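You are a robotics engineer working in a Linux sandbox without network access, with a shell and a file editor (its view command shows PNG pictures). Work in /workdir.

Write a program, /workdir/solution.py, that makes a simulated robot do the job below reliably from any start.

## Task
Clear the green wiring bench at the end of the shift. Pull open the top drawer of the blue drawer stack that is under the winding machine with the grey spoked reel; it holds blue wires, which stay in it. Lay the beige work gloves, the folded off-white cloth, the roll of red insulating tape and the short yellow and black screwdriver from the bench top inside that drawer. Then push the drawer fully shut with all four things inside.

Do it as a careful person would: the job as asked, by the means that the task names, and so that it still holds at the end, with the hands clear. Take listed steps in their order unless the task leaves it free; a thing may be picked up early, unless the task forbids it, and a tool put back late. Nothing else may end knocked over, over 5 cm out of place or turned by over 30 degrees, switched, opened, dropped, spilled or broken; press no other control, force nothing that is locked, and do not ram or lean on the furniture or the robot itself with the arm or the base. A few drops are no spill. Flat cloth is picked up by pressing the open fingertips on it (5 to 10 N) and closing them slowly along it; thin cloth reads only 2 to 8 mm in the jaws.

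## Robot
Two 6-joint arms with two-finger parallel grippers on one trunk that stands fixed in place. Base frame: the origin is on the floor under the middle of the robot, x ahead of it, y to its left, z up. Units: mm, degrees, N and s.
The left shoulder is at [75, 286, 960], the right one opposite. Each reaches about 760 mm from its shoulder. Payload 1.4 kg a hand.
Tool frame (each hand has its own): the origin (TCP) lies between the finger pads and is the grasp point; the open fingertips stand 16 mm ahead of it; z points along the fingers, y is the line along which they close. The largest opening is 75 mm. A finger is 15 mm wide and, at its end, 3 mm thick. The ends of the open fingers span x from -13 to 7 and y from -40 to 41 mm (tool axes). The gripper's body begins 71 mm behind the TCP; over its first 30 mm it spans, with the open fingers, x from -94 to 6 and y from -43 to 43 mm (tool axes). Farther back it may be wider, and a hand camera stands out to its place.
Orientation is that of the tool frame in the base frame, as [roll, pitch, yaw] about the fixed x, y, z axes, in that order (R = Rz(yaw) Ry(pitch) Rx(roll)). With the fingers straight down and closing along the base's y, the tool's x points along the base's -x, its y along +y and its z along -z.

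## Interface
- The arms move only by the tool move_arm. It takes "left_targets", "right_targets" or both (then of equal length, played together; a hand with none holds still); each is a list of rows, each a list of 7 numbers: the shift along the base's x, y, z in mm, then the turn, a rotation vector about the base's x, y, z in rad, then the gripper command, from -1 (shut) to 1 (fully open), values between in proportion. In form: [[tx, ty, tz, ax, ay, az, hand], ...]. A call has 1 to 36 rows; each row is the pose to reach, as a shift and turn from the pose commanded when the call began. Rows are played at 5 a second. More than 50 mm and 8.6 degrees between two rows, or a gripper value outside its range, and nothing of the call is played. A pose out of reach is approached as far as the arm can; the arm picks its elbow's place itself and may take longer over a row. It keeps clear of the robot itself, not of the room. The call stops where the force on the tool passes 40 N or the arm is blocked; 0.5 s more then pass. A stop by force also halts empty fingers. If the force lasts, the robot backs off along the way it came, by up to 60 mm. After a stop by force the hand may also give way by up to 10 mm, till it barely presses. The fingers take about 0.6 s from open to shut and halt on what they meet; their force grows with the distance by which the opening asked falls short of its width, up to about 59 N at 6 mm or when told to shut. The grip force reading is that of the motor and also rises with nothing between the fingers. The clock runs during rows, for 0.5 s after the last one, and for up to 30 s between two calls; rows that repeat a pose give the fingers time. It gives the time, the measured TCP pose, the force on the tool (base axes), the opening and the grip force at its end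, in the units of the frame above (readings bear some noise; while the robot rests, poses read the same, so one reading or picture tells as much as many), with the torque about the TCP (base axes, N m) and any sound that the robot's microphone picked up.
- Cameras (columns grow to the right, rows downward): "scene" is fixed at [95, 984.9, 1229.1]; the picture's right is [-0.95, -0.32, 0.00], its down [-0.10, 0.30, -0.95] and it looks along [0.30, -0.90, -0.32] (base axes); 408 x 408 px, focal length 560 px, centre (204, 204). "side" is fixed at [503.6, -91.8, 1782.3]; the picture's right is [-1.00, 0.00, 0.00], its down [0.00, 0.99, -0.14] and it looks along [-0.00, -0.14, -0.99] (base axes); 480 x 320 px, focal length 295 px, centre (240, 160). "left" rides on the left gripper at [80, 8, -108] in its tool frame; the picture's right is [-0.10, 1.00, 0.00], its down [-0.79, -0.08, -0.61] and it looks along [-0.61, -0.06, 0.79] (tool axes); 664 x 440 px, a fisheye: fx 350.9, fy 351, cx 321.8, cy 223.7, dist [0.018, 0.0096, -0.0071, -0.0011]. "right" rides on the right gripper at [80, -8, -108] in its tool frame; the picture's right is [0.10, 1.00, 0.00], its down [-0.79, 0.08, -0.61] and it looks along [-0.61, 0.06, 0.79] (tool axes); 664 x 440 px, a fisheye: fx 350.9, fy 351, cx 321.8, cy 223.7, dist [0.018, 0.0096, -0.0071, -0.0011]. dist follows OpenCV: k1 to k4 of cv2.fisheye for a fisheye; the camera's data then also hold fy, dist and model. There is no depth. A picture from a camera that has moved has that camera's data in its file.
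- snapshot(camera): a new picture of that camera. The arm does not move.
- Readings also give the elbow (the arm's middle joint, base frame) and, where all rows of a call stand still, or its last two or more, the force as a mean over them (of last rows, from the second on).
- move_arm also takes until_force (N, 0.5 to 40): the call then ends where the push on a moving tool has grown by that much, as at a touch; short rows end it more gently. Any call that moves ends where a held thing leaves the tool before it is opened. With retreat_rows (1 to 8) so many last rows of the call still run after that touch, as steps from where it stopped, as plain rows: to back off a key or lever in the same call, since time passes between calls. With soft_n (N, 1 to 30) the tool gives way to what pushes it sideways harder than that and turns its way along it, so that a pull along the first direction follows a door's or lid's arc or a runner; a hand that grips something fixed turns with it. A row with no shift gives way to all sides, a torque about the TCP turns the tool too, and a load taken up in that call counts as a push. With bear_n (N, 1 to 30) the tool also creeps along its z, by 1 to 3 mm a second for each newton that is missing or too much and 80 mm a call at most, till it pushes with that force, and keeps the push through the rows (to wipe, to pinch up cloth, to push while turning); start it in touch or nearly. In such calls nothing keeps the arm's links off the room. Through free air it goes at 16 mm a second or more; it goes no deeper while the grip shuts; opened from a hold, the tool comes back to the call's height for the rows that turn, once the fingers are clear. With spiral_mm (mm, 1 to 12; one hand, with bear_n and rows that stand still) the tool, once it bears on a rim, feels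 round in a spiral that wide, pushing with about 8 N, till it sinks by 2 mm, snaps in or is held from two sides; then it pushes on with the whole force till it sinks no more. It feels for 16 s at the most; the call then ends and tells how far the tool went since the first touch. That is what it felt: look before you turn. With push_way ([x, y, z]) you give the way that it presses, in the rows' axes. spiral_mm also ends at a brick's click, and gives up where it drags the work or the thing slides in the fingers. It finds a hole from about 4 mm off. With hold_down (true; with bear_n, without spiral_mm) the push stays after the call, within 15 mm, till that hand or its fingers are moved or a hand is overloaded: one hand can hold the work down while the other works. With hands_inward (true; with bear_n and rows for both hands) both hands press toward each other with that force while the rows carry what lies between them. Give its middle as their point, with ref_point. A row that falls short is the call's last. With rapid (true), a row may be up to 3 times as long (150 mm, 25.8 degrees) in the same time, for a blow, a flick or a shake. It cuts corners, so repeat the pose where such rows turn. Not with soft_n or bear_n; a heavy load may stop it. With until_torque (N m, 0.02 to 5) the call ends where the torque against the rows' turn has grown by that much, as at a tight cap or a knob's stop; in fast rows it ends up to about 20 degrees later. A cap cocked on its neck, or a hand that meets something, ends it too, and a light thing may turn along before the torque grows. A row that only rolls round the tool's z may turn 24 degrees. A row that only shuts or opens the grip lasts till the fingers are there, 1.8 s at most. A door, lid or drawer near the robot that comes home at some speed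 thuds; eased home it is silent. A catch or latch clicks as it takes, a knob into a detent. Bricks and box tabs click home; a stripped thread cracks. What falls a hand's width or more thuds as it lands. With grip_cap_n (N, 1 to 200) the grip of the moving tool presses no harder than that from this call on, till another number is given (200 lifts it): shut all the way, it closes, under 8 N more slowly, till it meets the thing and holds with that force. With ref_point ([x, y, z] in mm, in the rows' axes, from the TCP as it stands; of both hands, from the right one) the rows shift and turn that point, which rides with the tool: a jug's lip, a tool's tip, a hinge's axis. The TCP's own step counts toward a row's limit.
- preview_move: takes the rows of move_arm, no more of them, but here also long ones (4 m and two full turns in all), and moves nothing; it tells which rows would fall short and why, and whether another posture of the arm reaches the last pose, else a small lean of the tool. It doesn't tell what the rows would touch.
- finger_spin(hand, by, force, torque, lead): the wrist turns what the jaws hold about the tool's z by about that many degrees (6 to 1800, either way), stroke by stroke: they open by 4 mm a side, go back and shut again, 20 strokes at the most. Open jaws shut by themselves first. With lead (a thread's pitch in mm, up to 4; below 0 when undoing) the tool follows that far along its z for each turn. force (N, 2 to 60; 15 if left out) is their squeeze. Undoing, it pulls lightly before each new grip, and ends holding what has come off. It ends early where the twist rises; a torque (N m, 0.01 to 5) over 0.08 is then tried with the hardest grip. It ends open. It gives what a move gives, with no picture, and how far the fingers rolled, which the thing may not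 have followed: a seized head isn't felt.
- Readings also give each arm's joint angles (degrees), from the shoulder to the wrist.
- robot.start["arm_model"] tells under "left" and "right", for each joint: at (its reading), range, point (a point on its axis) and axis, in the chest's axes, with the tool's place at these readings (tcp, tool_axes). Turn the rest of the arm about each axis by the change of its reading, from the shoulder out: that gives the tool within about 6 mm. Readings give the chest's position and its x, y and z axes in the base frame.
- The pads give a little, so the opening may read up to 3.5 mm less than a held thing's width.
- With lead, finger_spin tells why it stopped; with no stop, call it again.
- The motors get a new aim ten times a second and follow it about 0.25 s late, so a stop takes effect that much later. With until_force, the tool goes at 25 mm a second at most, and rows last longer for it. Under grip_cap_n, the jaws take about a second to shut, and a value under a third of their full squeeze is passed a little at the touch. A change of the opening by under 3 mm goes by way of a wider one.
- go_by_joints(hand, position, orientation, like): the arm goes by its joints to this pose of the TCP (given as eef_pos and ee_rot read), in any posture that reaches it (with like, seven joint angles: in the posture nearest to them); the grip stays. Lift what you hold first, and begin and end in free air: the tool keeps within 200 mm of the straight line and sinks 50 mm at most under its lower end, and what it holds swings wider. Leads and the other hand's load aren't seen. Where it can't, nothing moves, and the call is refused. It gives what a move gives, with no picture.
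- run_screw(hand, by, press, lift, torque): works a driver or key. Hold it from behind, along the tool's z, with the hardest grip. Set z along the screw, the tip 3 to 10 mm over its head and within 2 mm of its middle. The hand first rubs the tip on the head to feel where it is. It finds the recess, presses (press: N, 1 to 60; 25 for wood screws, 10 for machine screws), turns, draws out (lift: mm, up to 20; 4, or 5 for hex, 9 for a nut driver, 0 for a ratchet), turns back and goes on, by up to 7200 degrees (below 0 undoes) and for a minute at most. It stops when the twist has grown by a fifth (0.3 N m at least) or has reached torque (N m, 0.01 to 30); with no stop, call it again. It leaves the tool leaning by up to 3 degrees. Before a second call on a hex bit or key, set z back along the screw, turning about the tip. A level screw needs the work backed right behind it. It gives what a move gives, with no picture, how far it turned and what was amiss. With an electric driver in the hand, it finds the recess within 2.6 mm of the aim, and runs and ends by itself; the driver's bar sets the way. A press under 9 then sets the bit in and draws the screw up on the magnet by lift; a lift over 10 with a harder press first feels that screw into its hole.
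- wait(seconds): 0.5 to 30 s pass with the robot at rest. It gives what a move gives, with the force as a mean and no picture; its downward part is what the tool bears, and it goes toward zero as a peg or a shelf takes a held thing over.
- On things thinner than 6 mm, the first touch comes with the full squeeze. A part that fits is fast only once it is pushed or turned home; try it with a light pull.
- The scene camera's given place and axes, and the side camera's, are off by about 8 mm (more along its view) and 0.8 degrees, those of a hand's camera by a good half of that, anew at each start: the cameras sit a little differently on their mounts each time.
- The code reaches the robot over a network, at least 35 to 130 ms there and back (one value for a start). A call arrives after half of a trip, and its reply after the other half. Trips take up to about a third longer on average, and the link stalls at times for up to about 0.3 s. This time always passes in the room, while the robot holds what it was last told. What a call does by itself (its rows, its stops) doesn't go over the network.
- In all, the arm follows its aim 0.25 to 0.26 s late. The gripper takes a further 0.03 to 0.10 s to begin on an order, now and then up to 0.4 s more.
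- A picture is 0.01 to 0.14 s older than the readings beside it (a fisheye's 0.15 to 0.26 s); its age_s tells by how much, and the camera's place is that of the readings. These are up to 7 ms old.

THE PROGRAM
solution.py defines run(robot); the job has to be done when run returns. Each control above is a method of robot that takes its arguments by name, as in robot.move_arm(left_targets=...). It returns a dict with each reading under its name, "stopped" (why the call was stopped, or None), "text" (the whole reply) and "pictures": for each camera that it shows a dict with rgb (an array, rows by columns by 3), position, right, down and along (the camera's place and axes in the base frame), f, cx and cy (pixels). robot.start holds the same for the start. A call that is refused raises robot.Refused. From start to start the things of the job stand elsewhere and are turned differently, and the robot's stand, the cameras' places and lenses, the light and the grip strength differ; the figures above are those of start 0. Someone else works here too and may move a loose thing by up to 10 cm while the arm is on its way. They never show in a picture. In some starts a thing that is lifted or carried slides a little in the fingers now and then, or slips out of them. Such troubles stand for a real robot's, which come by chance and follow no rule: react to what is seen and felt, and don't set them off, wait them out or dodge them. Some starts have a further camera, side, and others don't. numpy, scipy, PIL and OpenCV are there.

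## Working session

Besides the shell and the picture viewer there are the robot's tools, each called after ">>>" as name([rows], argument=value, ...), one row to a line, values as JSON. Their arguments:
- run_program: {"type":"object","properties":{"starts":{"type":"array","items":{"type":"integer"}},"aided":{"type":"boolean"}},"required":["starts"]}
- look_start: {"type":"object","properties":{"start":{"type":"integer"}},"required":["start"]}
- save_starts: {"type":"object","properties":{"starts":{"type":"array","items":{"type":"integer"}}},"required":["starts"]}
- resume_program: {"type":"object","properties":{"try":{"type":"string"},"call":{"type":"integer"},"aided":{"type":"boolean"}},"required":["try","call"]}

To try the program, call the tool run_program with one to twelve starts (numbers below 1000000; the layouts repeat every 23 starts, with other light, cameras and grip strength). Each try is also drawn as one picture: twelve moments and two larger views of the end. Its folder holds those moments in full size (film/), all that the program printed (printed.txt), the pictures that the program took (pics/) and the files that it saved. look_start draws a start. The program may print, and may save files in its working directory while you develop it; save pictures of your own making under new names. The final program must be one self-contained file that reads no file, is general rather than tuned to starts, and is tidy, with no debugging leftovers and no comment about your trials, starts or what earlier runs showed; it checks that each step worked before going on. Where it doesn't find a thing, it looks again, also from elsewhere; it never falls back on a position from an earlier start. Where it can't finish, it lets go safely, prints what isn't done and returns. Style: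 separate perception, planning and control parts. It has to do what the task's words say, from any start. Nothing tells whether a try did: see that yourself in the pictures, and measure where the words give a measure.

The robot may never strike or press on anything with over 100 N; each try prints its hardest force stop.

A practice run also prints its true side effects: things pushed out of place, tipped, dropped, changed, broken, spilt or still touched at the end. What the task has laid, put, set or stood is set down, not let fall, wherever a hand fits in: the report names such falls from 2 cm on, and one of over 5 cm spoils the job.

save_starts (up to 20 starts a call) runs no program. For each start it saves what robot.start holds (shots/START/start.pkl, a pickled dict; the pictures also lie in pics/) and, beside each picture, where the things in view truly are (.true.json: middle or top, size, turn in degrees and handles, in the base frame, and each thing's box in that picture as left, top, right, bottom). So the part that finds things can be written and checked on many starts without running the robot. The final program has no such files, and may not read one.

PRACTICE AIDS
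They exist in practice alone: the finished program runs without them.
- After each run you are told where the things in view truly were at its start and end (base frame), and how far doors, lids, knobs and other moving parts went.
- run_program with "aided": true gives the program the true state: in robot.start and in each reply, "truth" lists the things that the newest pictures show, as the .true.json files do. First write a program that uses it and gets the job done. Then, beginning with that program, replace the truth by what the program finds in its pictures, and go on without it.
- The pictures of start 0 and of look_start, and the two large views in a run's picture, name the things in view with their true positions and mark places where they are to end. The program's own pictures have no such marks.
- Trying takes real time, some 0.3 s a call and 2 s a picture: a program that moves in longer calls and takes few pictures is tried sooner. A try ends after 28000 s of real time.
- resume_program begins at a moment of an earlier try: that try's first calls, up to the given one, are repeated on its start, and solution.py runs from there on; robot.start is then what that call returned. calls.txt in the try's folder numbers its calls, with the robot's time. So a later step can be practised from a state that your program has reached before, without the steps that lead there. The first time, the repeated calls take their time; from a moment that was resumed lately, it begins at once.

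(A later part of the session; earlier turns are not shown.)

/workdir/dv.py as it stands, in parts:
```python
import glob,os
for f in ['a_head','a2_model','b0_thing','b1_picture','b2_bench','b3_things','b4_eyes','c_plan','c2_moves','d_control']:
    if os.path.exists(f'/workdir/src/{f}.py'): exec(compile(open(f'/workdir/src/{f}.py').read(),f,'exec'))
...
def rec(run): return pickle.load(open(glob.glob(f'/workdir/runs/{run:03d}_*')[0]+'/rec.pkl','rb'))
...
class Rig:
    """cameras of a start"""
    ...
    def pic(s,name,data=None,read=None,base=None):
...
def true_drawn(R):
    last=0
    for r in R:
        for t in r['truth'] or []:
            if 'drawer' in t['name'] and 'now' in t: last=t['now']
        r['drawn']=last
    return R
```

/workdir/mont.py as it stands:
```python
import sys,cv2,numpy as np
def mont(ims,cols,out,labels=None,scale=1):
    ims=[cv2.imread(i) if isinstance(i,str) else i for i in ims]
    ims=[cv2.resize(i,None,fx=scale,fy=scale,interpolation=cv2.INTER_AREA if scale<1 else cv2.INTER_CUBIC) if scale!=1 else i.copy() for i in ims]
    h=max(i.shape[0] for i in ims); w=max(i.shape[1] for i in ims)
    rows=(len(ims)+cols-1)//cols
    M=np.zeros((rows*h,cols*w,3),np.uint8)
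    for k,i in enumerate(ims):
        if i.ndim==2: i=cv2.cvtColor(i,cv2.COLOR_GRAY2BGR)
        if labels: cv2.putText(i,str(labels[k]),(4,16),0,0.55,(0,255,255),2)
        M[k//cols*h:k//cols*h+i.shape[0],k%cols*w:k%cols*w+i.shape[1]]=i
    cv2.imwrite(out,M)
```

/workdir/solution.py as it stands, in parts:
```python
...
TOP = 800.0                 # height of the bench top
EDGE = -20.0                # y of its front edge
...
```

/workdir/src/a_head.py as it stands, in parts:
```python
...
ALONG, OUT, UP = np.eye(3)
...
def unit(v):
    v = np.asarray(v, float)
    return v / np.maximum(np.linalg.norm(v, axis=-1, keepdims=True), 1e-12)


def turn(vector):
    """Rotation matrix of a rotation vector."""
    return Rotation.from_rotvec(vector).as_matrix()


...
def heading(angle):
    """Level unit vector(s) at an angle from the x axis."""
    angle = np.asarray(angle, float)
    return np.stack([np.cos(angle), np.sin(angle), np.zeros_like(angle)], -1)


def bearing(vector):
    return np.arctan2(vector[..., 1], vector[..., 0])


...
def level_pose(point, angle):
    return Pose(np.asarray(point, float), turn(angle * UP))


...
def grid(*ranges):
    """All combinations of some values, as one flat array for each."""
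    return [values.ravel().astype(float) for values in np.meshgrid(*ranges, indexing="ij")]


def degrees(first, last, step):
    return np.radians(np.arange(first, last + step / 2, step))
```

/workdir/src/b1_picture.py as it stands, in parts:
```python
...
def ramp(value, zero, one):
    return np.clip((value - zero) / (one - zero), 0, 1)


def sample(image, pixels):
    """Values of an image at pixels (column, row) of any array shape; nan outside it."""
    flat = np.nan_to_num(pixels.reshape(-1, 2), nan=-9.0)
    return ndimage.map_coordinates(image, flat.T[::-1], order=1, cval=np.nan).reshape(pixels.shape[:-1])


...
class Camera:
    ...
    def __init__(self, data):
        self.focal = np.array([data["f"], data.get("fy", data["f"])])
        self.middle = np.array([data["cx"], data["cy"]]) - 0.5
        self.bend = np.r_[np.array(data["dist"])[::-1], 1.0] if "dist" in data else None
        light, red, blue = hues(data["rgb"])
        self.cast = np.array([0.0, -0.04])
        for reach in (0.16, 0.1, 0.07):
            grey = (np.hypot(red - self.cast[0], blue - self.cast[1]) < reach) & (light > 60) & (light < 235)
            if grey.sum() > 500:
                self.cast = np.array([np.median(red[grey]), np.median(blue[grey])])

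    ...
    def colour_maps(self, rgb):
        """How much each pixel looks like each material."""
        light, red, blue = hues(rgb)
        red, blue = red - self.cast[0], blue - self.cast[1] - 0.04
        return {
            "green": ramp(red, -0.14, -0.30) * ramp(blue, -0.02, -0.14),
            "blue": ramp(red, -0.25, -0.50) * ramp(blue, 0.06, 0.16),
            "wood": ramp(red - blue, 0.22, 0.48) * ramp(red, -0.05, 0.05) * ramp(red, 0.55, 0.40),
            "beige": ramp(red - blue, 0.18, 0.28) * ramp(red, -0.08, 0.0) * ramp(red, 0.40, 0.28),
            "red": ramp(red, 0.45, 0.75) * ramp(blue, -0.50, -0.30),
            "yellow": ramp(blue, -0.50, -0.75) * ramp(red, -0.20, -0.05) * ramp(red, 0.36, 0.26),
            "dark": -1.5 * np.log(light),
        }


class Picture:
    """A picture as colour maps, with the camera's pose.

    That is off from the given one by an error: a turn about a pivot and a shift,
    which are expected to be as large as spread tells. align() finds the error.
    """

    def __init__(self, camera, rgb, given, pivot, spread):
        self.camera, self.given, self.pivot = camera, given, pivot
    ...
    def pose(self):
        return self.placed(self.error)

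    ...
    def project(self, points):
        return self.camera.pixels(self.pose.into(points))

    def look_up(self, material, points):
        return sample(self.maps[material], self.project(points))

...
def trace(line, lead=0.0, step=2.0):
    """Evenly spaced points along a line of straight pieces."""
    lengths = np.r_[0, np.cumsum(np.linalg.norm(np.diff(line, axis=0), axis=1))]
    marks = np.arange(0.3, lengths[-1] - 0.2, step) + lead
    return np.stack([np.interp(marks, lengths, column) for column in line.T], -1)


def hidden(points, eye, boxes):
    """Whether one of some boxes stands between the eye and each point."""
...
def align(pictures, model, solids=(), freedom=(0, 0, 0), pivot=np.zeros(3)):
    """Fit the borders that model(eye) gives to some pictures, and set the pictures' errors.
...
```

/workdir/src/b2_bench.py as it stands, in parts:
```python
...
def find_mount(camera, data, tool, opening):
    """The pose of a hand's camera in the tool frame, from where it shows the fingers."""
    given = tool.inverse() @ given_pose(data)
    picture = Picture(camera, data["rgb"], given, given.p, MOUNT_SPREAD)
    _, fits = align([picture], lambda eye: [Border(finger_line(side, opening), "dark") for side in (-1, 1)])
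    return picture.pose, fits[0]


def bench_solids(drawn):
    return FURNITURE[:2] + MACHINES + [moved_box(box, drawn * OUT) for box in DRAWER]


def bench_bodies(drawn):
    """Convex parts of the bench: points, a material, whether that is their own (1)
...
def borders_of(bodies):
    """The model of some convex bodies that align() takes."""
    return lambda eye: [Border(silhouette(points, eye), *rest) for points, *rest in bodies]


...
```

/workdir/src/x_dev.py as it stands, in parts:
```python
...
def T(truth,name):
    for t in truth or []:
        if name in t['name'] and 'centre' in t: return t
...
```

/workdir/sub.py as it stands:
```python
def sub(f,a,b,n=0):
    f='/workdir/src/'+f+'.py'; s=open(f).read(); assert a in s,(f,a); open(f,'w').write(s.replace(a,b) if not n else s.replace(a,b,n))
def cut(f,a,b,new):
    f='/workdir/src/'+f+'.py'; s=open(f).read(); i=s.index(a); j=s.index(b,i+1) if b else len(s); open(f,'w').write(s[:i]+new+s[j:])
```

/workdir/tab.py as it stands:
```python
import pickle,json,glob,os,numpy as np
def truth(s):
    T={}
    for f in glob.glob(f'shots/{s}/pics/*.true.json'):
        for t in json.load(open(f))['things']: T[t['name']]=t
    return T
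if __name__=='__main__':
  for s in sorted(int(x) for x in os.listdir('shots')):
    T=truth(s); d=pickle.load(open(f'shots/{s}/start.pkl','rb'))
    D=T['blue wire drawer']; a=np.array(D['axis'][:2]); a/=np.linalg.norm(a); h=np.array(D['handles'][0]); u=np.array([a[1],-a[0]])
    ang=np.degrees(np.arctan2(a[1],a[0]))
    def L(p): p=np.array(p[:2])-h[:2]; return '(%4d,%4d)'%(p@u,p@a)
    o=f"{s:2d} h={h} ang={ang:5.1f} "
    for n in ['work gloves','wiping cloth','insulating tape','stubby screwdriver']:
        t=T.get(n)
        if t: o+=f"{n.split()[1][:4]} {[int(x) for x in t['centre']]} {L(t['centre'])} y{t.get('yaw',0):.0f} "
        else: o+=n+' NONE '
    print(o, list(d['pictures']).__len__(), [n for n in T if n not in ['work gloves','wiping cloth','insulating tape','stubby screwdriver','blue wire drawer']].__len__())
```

```bash
cd /workdir && python - <<'E'
from sub import *
cut('b1_picture','        red, blue = red - self.cast[0]','class Picture','''        red, blue = red - self.cast[0], blue - self.cast[1]
        warmth = red - blue
        green = ramp(red, -0.12, -0.28) * ramp(blue, 0.02, -0.10)
        shade = light / np.median(light[green > 0.8] if np.sum(green > 0.8) > 500 else light)
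        plain = ramp(red, -0.14, -0.05) * ramp(blue, 0.08, 0.04) * ramp(warmth, 0.30, 0.20)
        return {
            "green": green,
            "blue": ramp(red, -0.20, -0.45) * ramp(blue, 0.08, 0.18),
            "wood": ramp(warmth, 0.18, 0.44) * ramp(red, -0.05, 0.05) * ramp(red, 0.55, 0.40),
            "beige": ramp(warmth, 0.15, 0.23) * ramp(warmth, 0.52, 0.44) * ramp(red, -0.02, 0.04) * ramp(blue, -0.07, -0.11),
            "red": ramp(red, 0.20, 0.40) * ramp(blue, -0.32, -0.20),
            "yellow": ramp(-blue - 1.7 * red, 0.06, 0.22) * ramp(red, -0.12, -0.02) * ramp(blue, -0.28, -0.42),
            "white": plain * ramp(shade, 0.75, 1.0),
            "black": plain * ramp(shade, 1.1, 0.85),
            "cream": plain * ramp(warmth, 0.035, 0.075) * ramp(warmth, 0.22, 0.16) * ramp(shade, 0.6, 0.8),
            "dark": -1.5 * np.log(light),
        }


''')
sub('b1_picture','self.cast = np.array([0.0, -0.04])','self.cast = np.array([0.0, -0.05])')
sub('b2_bench','return picture.pose, fits[0]','return picture.pose, fits[0]')
E
cat > src/b0_thing.py <<'E'
@dataclass
class Thing:
    """A loose thing on the bench as seen: its pose, the corners of its outline in that, its height."""
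    pose: Pose
    corners: np.ndarray
    height: float

    @property
    def middle(self):
        return self.pose.p

    @property
    def axis(self):
        return self.pose.R[:, 0]

    @property
    def outline(self):
        return self.pose.out(self.corners)

    @property
    def box(self):
        low, high = self.outline.min(0), self.outline.max(0)
        return low[0], high[0], low[1], high[1], TOP, TOP + self.height


E
cat > src/b3_things.py <<'E'
# =============================================================================
# Perception: the loose things
# =============================================================================

@dataclass
class Shape:
    """How a thing looks that lies on level ground, with its origin on the ground under its middle.

    Each part is a material, whether it is there (1) or not (-1), and points with their normals.
    The first part's material is the one that gives the thing away.
    """
    corners: np.ndarray
    height: float
    symmetry: float         # the least turn that leaves it alike
    parts: list


def polygon(*corners):
    """A closed level line through some corners, anticlockwise."""
    return np.array([(x, y, 0) for x, y in corners + corners[:1]], float)


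def rim(line, step):
    """Points along a closed level line, and its outward normals."""
    points = trace(line, 0.0, step)
    return points, np.cross(unit(trace(line, 0.1, step) - points), UP)


def slab(line, height, step):
    """Points and normals on the top and the sides of an upright prism."""
    low, high = line.min(0), line.max(0)
    spots = np.stack(grid(*(np.linspace(a + 3, b - 3, int((b - a) / step) + 1) for a, b in zip(low[:2], high[:2]))), -1)
    spots = spots[[cv2.pointPolygonTest(line[:, :2].astype(np.float32), tuple(spot), False) > 0 for spot in spots]]
    points, normals = rim(line, step)
    return (np.vstack([np.c_[spots, np.full(len(spots), height)], points - 2 * normals + height / 2 * UP]),
            np.vstack([np.tile(UP, (len(spots), 1)), normals + 0.2 * UP]))


def surroundings(line, height, step, gap):
    """Points just outside an upright prism: on the ground if seen from their side, else level with its top."""
    points, normals = rim(line, step)
    points = points + gap * normals
    return np.vstack([points, points + height * UP]), np.vstack([normals, -normals]) + 0.3 * UP


def turned_part(*profile):
    """Points and normals on a body of revolution that lies along x; the profile gives x, radius and slope."""
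    x, radius, slope = (np.repeat(column, 9)[:, None] for column in np.array(profile, float).T)
    radial = np.tile(heading(degrees(-30, 210, 30))[:, [2, 0, 1]], (len(profile), 1))
    return x * ALONG + radius * radial + 16.5 * UP, unit(radial - slope * ALONG)


def tape_shape():
    circle = heading(degrees(0, 360, 20))
    up = np.tile(UP, (len(circle), 1))
    red = (np.vstack([22 * circle + 19 * UP, 29 * circle + 19 * UP, 31 * circle + 3 * UP, 31 * circle + 11 * UP]),
           np.vstack([up, up, circle, circle]))
    return Shape(31 * circle[:-1], 19, 0, [("red", 1, *red), ("red", -1, 16 * circle + 19 * UP, up),
                                            ("red", -1, *surroundings(31 * circle, 19, 10, 4))])


def screwdriver_shape():
    """Its origin is under the middle of the handle."""
    line = polygon((-25, -17), (27, -17), (70, -3), (70, 3), (27, 17), (-25, 17))
    yellow = turned_part((-24, 6, 4), (-21, 12, 1.2), (-17, 16, 0.5), (20, 13, 0), (24, 13, 0), (27, 9, -5))
    black = turned_part((-11, 17, 0), (-3, 17, 0), (5, 16.5, -0.1), (13, 14.5, -0.3))
    shaft = np.arange(34, 68, 3)[:, None] * ALONG + 16 * UP
    return Shape(line[:-1], 33, 2 * np.pi, [("yellow", 1, *yellow), ("black", 1, *black),
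                                            ("green", -1, shaft, np.tile(UP, (len(shaft), 1)))])


def gloves_shape():
    """The fingers point along x; the upper glove's thumb is on the side of y."""
    hand = polygon((-60, -68), (90, -66), (112, -5), (108, 45), (45, 73), (15, 68), (-60, 56))
    cuff = polygon((-140, -72), (-62, -68), (-62, 50), (-140, 50))
    line = polygon((-140, -88), (90, -66), (112, -5), (108, 45), (45, 73), (-135, 70))
    return Shape(line[:-1], 24, 2 * np.pi, [("beige", 1, *slab(hand, 22, 16)), ("white", 1, *slab(cuff, 22, 20)),
                                            ("beige", -1, *surroundings(hand, 22, 14, 7))])


def cloth_shape(length, width):
    line = polygon((-1, -1), (1, -1), (1, 1), (-1, 1)) * [length / 2, width / 2, 0]
    return Shape(line[:-1], 14, np.pi / 2 if length == width else np.pi,
                 [("white", 1, *slab(line, 6, 12)), ("white", -1, *surroundings(line, 8, 12, 5))])


SHAPES = {"gloves": [gloves_shape()], "tape": [tape_shape()], "screwdriver": [screwdriver_shape()],
          "cloth": [cloth_shape(*size) for size in ((130, 130), (130, 80), (90, 90), (190, 130), (255, 130))]}


def top_view(picture, material, area, height, solids):
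    """A grid of points on a level area, and where the picture shows a material on them."""
    x, y = np.meshgrid(np.arange(*area[:2], GRID), np.arange(*area[2:4], GRID))
    points = np.stack([x, y, np.full_like(x, height)], -1)
    shown = picture.look_up(material, points) > 0.5
    shown[shown] = ~hidden(points[shown], picture.pose.p, solids)
    return points, shown


def likeness(picture, shape, places, solids=()):
    """For each place (x, y, turn) and each part of a shape that lies there on the bench:
    how much of it the picture shows, and how much of it looks right."""
    axes = turn(places[:, 2:] * UP)
    origins = np.c_[places[:, :2], np.full(len(places), TOP)][:, None]
    shown, right = [], []
    for material, sign, points, normals in shape.parts:
        points = points @ np.swapaxes(axes, 1, 2) + origins
        weights = ((unit(picture.pose.p - origins) @ axes)[:, 0] @ normals.T).clip(1e-6)
        values = picture.look_up(material, points)
        weights *= (np.isfinite(values) & ~hidden(points, picture.pose.p, solids)) / weights.sum(1, keepdims=True)
        shown.append(weights.sum(1))
        right.append(np.nansum(weights * (values if sign > 0 else 1 - values), 1))
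    return np.array(shown).T, np.array(right).T


def settle_shape(picture, shape, spot):
    """The place near a spot where a shape fits the picture best."""
    size = np.linalg.norm(shape.corners, axis=1).max()
    offsets = np.linspace(-0.6, 0.6, 9) * size
    places = np.stack(grid(spot[0] + offsets, spot[1] + offsets, np.arange(0, shape.symmetry + 0.01, 0.3)), -1)
    around = np.stack(grid(*[(-1, 0, 1)] * 3), -1) * [0.15 * size, 0.15 * size, 0.3 * (shape.symmetry > 0)]
    for keep, scale in ((6, 0.5), (4, 0.3), (2, 0.2), (1, 0.12), (1, 0.07), (1, 0.04), (1, 0)):
        shown, right = likeness(picture, shape, places)
        places = places[np.argsort(np.sum(0.5 * shown - right, 1))[:keep]]
        places = np.unique((places[:, None] + scale * around).reshape(-1, 3), axis=0)
    return places[0]


def find_thing(picture, name, solids):
    """A thing as the picture shows it on the bench, or None."""
    best, best_score = None, 0.0
    for shape in SHAPES[name]:
        points, mask = top_view(picture, shape.parts[0][0], WORK_AREA, TOP + shape.height / 2, solids)
        size = np.linalg.norm(shape.corners, axis=1).max()
        mask &= (points[..., 1] < EDGE - 5) | (name != "cloth")
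        density = ndimage.gaussian_filter(mask.astype(float), size / 3 / GRID)
        peaks = (density == ndimage.maximum_filter(density, int(size / GRID))) & (density > LEAST_DENSITY[name])
        for spot in points[peaks][np.argsort(-density[peaks])][:3]:
            place = settle_shape(picture, shape, spot)
            shown, right = (values[0] for values in likeness(picture, shape, place[None], solids))
            score = np.min((right + 0.01) / (shown + 0.02))
            DBG.append((name, place, shown, right / (shown + 1e-6), density[peaks].max()))
            if shown.mean() > 0.45 and shown[0] > 0.3 and place[1] < EDGE and score > max(best_score, 0.55):
                best, best_score = Thing(level_pose([*place[:2], TOP], place[2]), shape.corners, shape.height), score
        if best_score > 0.8:
            break
    return best
DBG = []
GRID = 4.0
WORK_AREA = (-900, 250, -600, 20)
LEAST_DENSITY = {"gloves": 0.1, "cloth": 0.25, "tape": 0.15, "screwdriver": 0.008}

E
cat > t16.py <<'E'
from dv import *
import dv,sys
def tplace(t,B,n):
    c=B.out(t['centre'])
    if n=='screwdriver': ax=unit((c-B.out(t['handles'][0]))*[1,1,0]); return np.r_[(c-22*ax)[:2],bearing(ax)]
    if n=='cloth': o=B.out(t['corners']); return np.r_[c[:2],bearing(o[1]-o[0])]
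    return np.r_[c[:2],bearing(B.R@heading(np.radians(t['yaw']))) if n=='gloves' else 0]
def test(p,T,B,drawn,tag,verbose=False):
    f=align([p],borders_of(bench_bodies(drawn)),bench_solids(drawn))[1]; sol=bench_solids(drawn)+[r for r in []]
    out=f'{tag} {f.sum():3d} '; t0=time.time(); extra=''
    for n in ('gloves','cloth','tape','screwdriver'):
        dv.DBG.clear(); th=find_thing(p,n,sol); t=T.get(n); on=t and B.out(t['centre'])[2]>790
        if th:
            e=np.r_[th.middle[:2],bearing(th.axis)]-(tplace(t,B,n) if t else 0); per=SHAPES[n][0].symmetry or 1e-9; e[2]=np.degrees((e[2]+per/2)%per-per/2)
            out+=' %s(%3.0f %3.0f %3.0f)%s'%(n[:2],*e,'' if on else '!!')
            bad=np.hypot(*e[:2])>10 or not on
        else:
            out+=' %s %-12s'%(n[:2],'-' if on else ''); bad=on and likeness(p,SHAPES[n][0],tplace(t,B,n)[None],sol)[0].mean()>.55
        if bad or verbose:
            for d in dv.DBG[:3]: extra+='\n      %s %s %s %s %.2f'%(d[0],d[1],d[2].round(2).tolist(),d[3].round(2).tolist(),d[4])
            if on: s,r=likeness(p,SHAPES[n][0],tplace(t,B,n)[None],sol); extra+='\n      true %s %s %s'%(tplace(t,B,n),s[0].round(2).tolist(),(r/(s+1e-6))[0].round(2).tolist())
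    print(out,'%.1fs'%(time.time()-t0),extra,flush=True)
sh=lambda T:{t['name'].split()[-1]:t for t in T if 'centre' in t}
if __name__=='__main__':
  if sys.argv[1]=='s':
    for s in eval(sys.argv[2]):
        g=Rig(s)
        for n in('left','right'): test(g.pic(n),sh(g.T.values()),g.base,0,f'{s:2d}{n[0]}')
  else:
    g=Rig(int(sys.argv[2])); T=sh(g.T.values())
    for i,r in enumerate(true_drawn(rec(int(sys.argv[1])))):
        T.update(sh(r['truth']))
        if r['cam'] in g.mount: test(g.pic(r['cam'],r['pic'],r['read']),T,g.base,r['drawn'],f"{i:2d}{r['tag'][:4]}")
E
python t16.py 11 0; python t16.py s "range(12)"
```

```text
 0open 553  gl -            cl(390 211  -2) ta -            sc -            0.6s 
      cloth [ -45.1 -107.7    1.5] [0.67, 0.35] [0.79, 0.99] 0.26
      cloth [-20.6 -19.5   1.8] [1.0, 0.92] [1.0, 0.66] 0.34
      cloth [ 47.4 -98.2   2. ] [1.0, 0.46] [0.65, 1.0] 0.34
      true [-420.7 -299.1    3.1] [0.0, 0.0] [0.0, 0.0]
      tape [-22.7 -61.    0. ] [1.0, 1.0, 0.93] [0.41, 1.0, 0.76] 0.98
      true [ 13.4 -99.7   0. ] [0.5, 1.0, 0.54] [0.94, 0.0, 0.06]
 1open 349  gl -            cl(358 224   1) ta -            sc -            0.8s 
      cloth [-78.9 -72.3   1.6] [0.55, 0.54] [0.81, 0.86] 0.39
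      cloth [118.9 -54.8   0.4] [1.0, 0.99] [0.67, 0.83] 0.39
      cloth [ 193.8 -147.6    0.3] [0.62, 0.01] [0.74, 0.55] 0.39
      true [-420.7 -299.1    3.1] [0.0, 0.0] [0.0, 0.0]
      tape [  8.4 -31.7   0. ] [1.0, 1.0, 1.0] [0.87, 1.0, 0.48] 1.00
      tape [192.7  35.8   0. ] [1.0, 1.0, 1.0] [0.12, 1.0, 0.91] 1.00
      true [ 13.4 -99.7   0. ] [0.99, 1.0, 0.54] [0.51, 0.04, 0.06]
 2glov 244  gl( 16 -38  68) cl(175  89   8) ta -            sc -            1.8s 
      gloves [-241.1 -111.8    1.2] [1.0, 0.95, 1.0] [0.64, 0.79, 0.97] 0.73
      true [-257.4  -73.5   -0. ] [1.0, 0.21, 0.99] [0.53, 0.98, 0.9]
      cloth [-260.1 -225.9    1.6] [0.61, 0.49] [0.79, 0.76] 0.77
      cloth [-260.  -226.3    1.6] [0.61, 0.49] [0.79, 0.76] 0.77
      cloth [-303.9 -672.1    0.8] [0.43, 0.64] [0.83, 0.32] 0.77
      true [-420.7 -299.1    3.1] [0.11, 0.15] [1.0, 0.01]
 3glov 284  gl -            cl(127 132  -7) ta -            sc -            2.2s 
      gloves [-218.8 -729.7    6.2] [1.0, 1.0, 1.0] [0.86, 0.98, 0.43] 0.98
      gloves [-229.  -213.8   -0.1] [0.74, 0.63, 0.8] [0.99, 0.88, 0.5] 0.98
      gloves [ 196.7 -483.8    3.2] [0.22, 0.45, 0.17] [0.68, 0.76, 0.73] 0.98
      true [-256.   -65.1    0. ] [0.87, 0.21, 0.8] [0.2, 0.33, 0.63]
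      cloth [-318.2 -511.3    0.5] [0.51, 0.52] [0.72, 0.5] 0.79
      cloth [-273.1 -181.9    1.6] [0.68, 0.49] [0.66, 0.88] 0.79
      cloth [-304.9 -488.5    2. ] [0.47, 0.56] [0.89, 0.32] 0.87
      true [-420.7 -299.1    3.1] [0.0, 0.07] [0.0, 0.0]
 5glov 205  gl              cl -            ta( 21 -46   0) sc -            0.2s 
      tape [ 192.3 -624.3    0. ] [0.59, 1.0, 0.54] [0.98, 0.06, 0.11] 1.00
      tape [  86.5 -171.2    0. ] [1.0, 1.0, 1.0] [0.59, 1.0, 0.76] 1.00
      true [  65.8 -125.2    0. ] [1.0, 1.0, 1.0] [0.62, 0.66, 0.97]
 7glov 234  gl              cl -            ta(  0  -1   0) sc -            0.2s 
 8clot 218  gl              cl( 11  -1  -2) ta -            sc -            0.4s 
      cloth [-409.2 -300.    -0. ] [0.94, 0.67] [0.93, 1.0] 0.91
      true [-420.7 -299.1    3.1] [0.84, 0.65] [1.0, 0.92]
      tape [ 103.4 -127.6    0. ] [0.8, 1.0, 0.77] [0.42, 0.94, 0.86] 0.88
      true [  65.8 -125.2    0. ] [0.65, 0.63, 0.62] [0.53, 0.5, 0.97]
 9clot 180  gl              cl(  3   2   0) ta -            sc -            0.3s 
10clot 223  gl              cl(122 -12 -33) ta -            sc -            0.9s 
      cloth [-316.7 -214.9    0.8] [0.61, 0.63] [0.35, 0.92] 0.38
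      cloth [-320.5 -218.6    0.4] [0.68, 0.7] [0.5, 0.86] 0.46
      cloth [-380.8 -196.4    0.7] [0.99, 0.9] [0.36, 0.97] 0.55
      true [-420.7 -201.5   -1.6] [0.69, 0.59] [0.18, 0.86]
11clot 420  gl              cl -            ta -            sc -            0.2s 
      true [-85.6  65.8  -2.8] [0.89, 0.72] [0.39, 0.81]
12clot 267  gl              cl              ta -            sc -            0.2s 
13clot   7  gl              cl              ta -            sc -            0.2s 
14clot 261  gl              cl              ta( 14 -29   0) sc -            0.2s 
      tape [  79.8 -154.4    0. ] [1.0, 1.0, 0.94] [0.63, 0.99, 0.7] 1.00
      true [  65.8 -125.2    0. ] [0.91, 1.0, 0.8] [0.67, 0.6, 0.67]
15tape 188  gl              cl              ta(  3  -2   0) sc -            0.2s 
16tape 143  gl              cl              ta(  7   1   0) sc -            0.3s 
17tape  80  gl              cl              ta( 19 -12   0) sc -            0.2s 
      tape [  86.4 -137.7    0. ] [0.77, 0.53, 0.76] [0.6, 0.95, 0.87] 0.91
      true [  67.9 -125.9    0. ] [0.79, 0.58, 0.59] [0.34, 0.55, 0.92]
18tape 160  gl              cl              ta( -1  -1   0) sc -            0.3s 
19tape 223  gl              cl              ta(  0  -0   0) sc -            0.3s 
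20tape 191  gl              cl              ta( -1  -2   0) sc -            0.2s 
21tape 172  gl              cl              ta( -2  -1   0) sc -            0.5s 
22tape 158  gl              cl              ta( -2  -1   0) sc -            0.7s 
23tape 157  gl              cl              ta( 87 -47   0) sc -            0.6s 
      tape [  -5.1 -150.1    0. ] [1.0, 1.0, 1.0] [0.58, 1.0, 0.59] 1.00
      tape [  99.5 -158.3    0. ] [0.89, 1.0, 0.83] [0.29, 1.0, 0.92] 1.00
      tape [  89.8 -198.5    0. ] [0.9, 1.0, 0.93] [0.23, 1.0, 1.0] 1.00
      true [ -91.9 -103.2    0. ] [1.0, 1.0, 1.0] [0.23, 0.61, 0.63]
24tape 344  gl              cl              ta              sc -            0.2s 
25scre 212  gl              cl              ta              sc( -2  -3  -3) 0.6s 
26scre 219  gl              cl              ta              sc( -3  -2  -2) 0.7s 
27scre 215  gl              cl              ta              sc( -7   5  -1) 0.7s 
28scre 235  gl              cl              ta              sc( 40 -35   3) 0.7s 
      screwdriver [-467.4 -125.     2.3] [1.0, 1.0, 1.0] [0.93, 0.97, 1.0] 0.35
      screwdriver [-576.6 -624.     4.6] [1.0, 1.0, 1.0] [0.3, 0.35, 0.99] 0.35
      true [-507.4  -89.9    2.2] [1.0, 1.0, 0.92] [0.12, 0.0, 0.0]
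29scre 305  gl              cl              ta              sc              0.1s 
30shut 345  gl              cl( 61 -117 -20)!! ta              sc              1.1s 
      cloth [ 198.1 -150.3    0.3] [0.71, 0.01] [0.76, 0.3] 0.49
      cloth [-22.1 -52.1   0.1] [0.91, 0.95] [0.79, 0.91] 0.49
      cloth [-11.6 -59.    1.6] [1.0, 1.0] [0.7, 0.93] 0.49
31shut 596  gl              cl              ta              sc              0.5s 
 0l 484  gl(  5  -4  -7) cl( 64 210  -7) ta -            sc -            0.7s 
      cloth [-349.1  -93.9    1.3] [1.0, 1.0] [0.61, 0.99] 0.81
      cloth [-420.4 -298.9    1.5] [0.89, 0.85] [0.43, 0.96] 0.81
      cloth [-356.5  -89.5    1.4] [1.0, 1.0] [0.95, 0.91] 0.90
      true [-420.7 -299.1    3.1] [0.9, 0.81] [0.43, 0.95]
 0r 444  gl(  9  15  -3) cl(  1   0   0) ta -            sc( -0  -2  -6) 0.7s 
      gloves [-248.2  -59.    -0. ] [0.83, 0.64, 0.71] [0.72, 0.91, 1.0] 0.59
      true [-257.4  -73.5   -0. ] [0.72, 0.58, 0.6] [0.78, 0.51, 0.97]
 1l 443  gl(  4  -1  -6) cl(  2  -0  -3) ta -            sc -            0.4s 
 1r 255  gl(  9  10   0) cl(  2   4   0) ta -            sc(  4   5  -1) 0.5s 
      gloves [-248.6  -63.     0. ] [0.98, 0.56, 0.76] [0.83, 0.88, 0.98] 0.65
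      true [-257.4  -73.5   -0. ] [0.93, 0.71, 0.68] [0.72, 0.61, 0.92]
 2l 265  gl( -2  29  22) cl(-11   1   5) ta -            sc -            0.4s 
      gloves [-259.1  -44.     0.4] [0.98, 0.98, 0.94] [0.58, 0.83, 0.97] 0.61
      true [-257.  -73.   -0.] [0.78, 0.92, 0.73] [0.58, 0.81, 0.95]
      cloth [-369.2  -96.7    1.2] [0.94, 0.85] [0.81, 0.79] 0.93
      cloth [-431.4 -298.1    0.1] [0.56, 0.5] [0.82, 1.0] 0.93
      true [-420.  -299.     3.1] [0.45, 0.48] [0.94, 0.98]
 2r 394  gl(  3   0  -2) cl( 68 206  -7) ta -            sc -            0.4s 
      cloth [-326.2  -99.3    1.4] [0.57, 0.43] [0.69, 0.93] 0.58
      cloth [-351.9  -92.8    1.5] [0.57, 0.4] [0.94, 0.95] 0.71
      true [-420.  -299.     3.1] [0.0, 0.0] [0.0, 0.0]
 3l 463  gl( -0  -2  -5) cl -            ta -            sc -            0.4s 
 3r 216  gl(  9  10  -1) cl(  3   1  -2) ta -            sc(  2   0   5) 0.7s 
      gloves [-248.9  -63.6   -0. ] [0.92, 1.0, 0.85] [0.83, 0.96, 1.0] 0.63
      true [-257.4  -73.5   -0. ] [0.94, 0.97, 0.83] [0.72, 0.67, 1.0]
 4l 454  gl(  7  -5  -7) cl(  1   3  -4) ta -            sc -            0.4s 
 4r 419  gl(  5  10   0) cl(  3   0  -2) ta -            sc(  3  -2  -6) 0.5s 
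      gloves [-252.6  -62.4    0. ] [0.69, 0.85, 0.78] [0.8, 0.85, 0.99] 0.53
      true [-258.1  -72.8   -0. ] [0.6, 0.88, 0.75] [0.84, 0.62, 0.95]
 5l 435  gl(  4   9  -4) cl(  3  -1  -1) ta -            sc -            0.4s 
 5r 235  gl( 10  -3  -4) cl(  3   4  -0) ta -            sc(  3  -0  -3) 0.5s 
      gloves [-248.3  -75.4   -0.1] [1.0, 0.8, 0.94] [0.78, 0.97, 0.99] 0.64
      true [-258.1  -72.8   -0. ] [0.98, 0.74, 0.92] [0.69, 0.6, 0.95]
 6l 518  gl(  6 -16 -11) cl(  3   2   0) ta -            sc -            0.5s 
      gloves [-251.1  -89.8    6.1] [0.3, 1.0, 0.34] [0.66, 0.86, 0.99] 0.21
      true [-257.4  -73.5   -0. ] [0.32, 1.0, 0.36] [0.33, 0.7, 1.0]
      screwdriver [-528.   -62.6   -0.3] [0.55, 0.04, 1.0] [0.98, 0.0, 1.0] 0.28
      true [-487.8  -74.2    3.1] [0.71, 1.0, 0.0] [1.0, 0.63, 0.0]
 6r 374  gl(  8  14   1) cl(  1   1  -2) ta -            sc(  2   1  -4) 0.7s 
      gloves [-249.  -60.    0.] [0.9, 0.77, 0.78] [0.74, 0.93, 1.0] 0.62
      true [-257.4  -73.5   -0. ] [0.83, 0.72, 0.71] [0.76, 0.6, 0.96]
 7l 485  gl(  6  -9  -8) cl(  2   2  -1) ta -            sc -            0.4s 
      gloves [-251.9  -82.3    6.1] [0.5, 1.0, 0.53] [0.77, 0.93, 1.0] 0.42
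      true [-258.1  -72.8   -0. ] [0.56, 1.0, 0.57] [0.58, 0.75, 1.0]
 7r 288  gl(  6  -3  -4) cl(  3  -0  -2) ta -            sc(  2  -1 170) 0.7s 
 8l 425  gl -            cl -            ta -            sc -            0.2s 
      tape [  12.8 -141.1    0. ] [1.0, 1.0, 1.0] [0.72, 0.46, 0.86] 0.86
      tape [   3.5 -204.3    0. ] [0.98, 1.0, 1.0] [0.25, 1.0, 0.86] 0.86
      true [  13.4 -136.5    0. ] [1.0, 1.0, 1.0] [0.74, 0.47, 0.69]
 8r 329  gl(  9  -2  -5) cl(  3   2  -0) ta( -1  -0   0) sc -            0.5s 
      screwdriver [-516.6  -53.4    2.9] [0.8, 1.0, 0.0] [0.9, 0.92, 0.0] 0.11
      true [-521.7  -51.7   -0.4] [0.76, 0.91, 1.0] [0.94, 0.85, 0.65]
 9l 473  gl(  7  -6  -9) cl(  2   1  -1) ta -            sc(-31  21 -156) 0.5s 
      screwdriver [-507.5  -59.7    6. ] [0.5, 0.09, 1.0] [0.94, 0.78, 0.96] 0.16
      true [-476.7  -80.7    2.4] [0.58, 0.91, 0.0] [0.93, 0.74, 0.0]
 9r 496  gl( 14   4  -1) cl(  2   1  -2) ta -            sc(  2   1  -5) 0.5s 
      gloves [-243.5  -69.9   -0. ] [0.78, 0.41, 0.67] [0.74, 0.99, 0.97] 0.58
      true [-257.4  -73.5   -0. ] [0.68, 0.55, 0.63] [0.81, 0.44, 0.95]
10l 431  gl(  4  -2  -3) cl( 38 213  -7) ta -            sc -            0.3s 
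      cloth [-382.6  -86.1    1.4] [0.5, 0.5] [0.93, 0.96] 0.64
      true [-420.7 -299.1    3.1] [0.16, 0.24] [1.0, 0.87]
10r 275  gl( 10  -1  -3) cl(  2   1  -2) ta -            sc(  1  -0  -2) 0.5s 
      gloves [-247.8  -74.2   -0.1] [0.95, 0.83, 0.85] [0.81, 1.0, 0.97] 0.64
      true [-258.1  -72.8   -0. ] [0.92, 0.85, 0.83] [0.71, 0.66, 0.95]
11l 441  gl( 10  -5  -5) cl( 63 208  -8) ta -            sc( 10  -1  31) 0.8s 
      gloves [-247.8  -78.6    6.2] [0.32, 1.0, 0.33] [0.6, 0.86, 0.99] 0.24
      true [-257.4  -73.5   -0. ] [0.35, 1.0, 0.4] [0.37, 0.68, 1.0]
      cloth [-333.7  -95.7    1.4] [1.0, 0.94] [0.69, 0.97] 0.83
      cloth [-357.4  -91.8    1.4] [1.0, 1.0] [0.9, 0.89] 0.91
      true [-420.  -299.8    3.1] [1.0, 0.97] [0.13, 1.0]
      screwdriver [-437.8 -154.9    5.2] [1.0, 1.0, 1.0] [0.6, 0.96, 1.0] 0.32
      true [-447.8 -154.1   -1.6] [1.0, 1.0, 1.0] [0.66, 0.57, 1.0]
11r 411  gl -            cl( -1   2   2) ta -            sc -            0.8s 
      screwdriver [-447.6 -151.4    4.6] [1.0, 1.0, 1.0] [0.99, 0.42, 1.0] 0.34
      true [-447.8 -154.1   -1.6] [1.0, 1.0, 1.0] [0.93, 0.3, 0.99]
```

```bash
cd /workdir && cat > t17.py <<'E'
from dv import *
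X,Y=np.meshgrid(np.arange(-170,150,.5),np.arange(110,-110,-.5)); ims=[]
def ortho(p,z):
    px=p.project(np.stack([X-257.4,Y-73.5,z+0*X],-1)).astype(np.float32)
    im=cv2.remap(p.rgb[...,::-1],px[...,0],px[...,1],cv2.INTER_CUBIC).astype(np.float32); im[~np.isfinite(sample(p.maps['dark'],px))]=np.nan
    return im
A=[];Bg=[]
for s in range(0,40,2):
    g=Rig(s); p=g.pic('right'); align([p],borders_of(bench_bodies(0)),bench_solids(0)); A.append(ortho(p,815)); 
    if s in(4,8,10): Bg.append(np.nan_to_num(p.look_up('beige',np.stack([X-257.4,Y-73.5,815+0*X],-1))))
    if s==4: print(p.pose.p)
for im in [np.nanmedian(A,0)]+[np.repeat(b[...,None]*255,3,2) for b in Bg]:
    im=np.nan_to_num(im).clip(0,255).astype(np.uint8)
    for x in range(-160,150,20): cv2.line(im,((x+170)*2,430),((x+170)*2,440),(0,255,255)); cv2.putText(im,str(x),((x+170)*2-12,425),0,.35,(0,255,255))
    for y in range(-100,110,20): cv2.line(im,(0,(110-y)*2),(10,(110-y)*2),(0,255,255)); cv2.putText(im,str(y),(12,(110-y)*2+4),0,.35,(0,255,255))
    ims.append(im)
mont(ims,2,'v/a.png',None,1.3)
E
python t17.py 2>&1 | grep -v -i warn
```

```text
  for im in [np.nanmedian(A,0)]+[np.repeat(b[...,None]*255,3,2) for b in Bg]:
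[-390.1  144.  1138.7]
```

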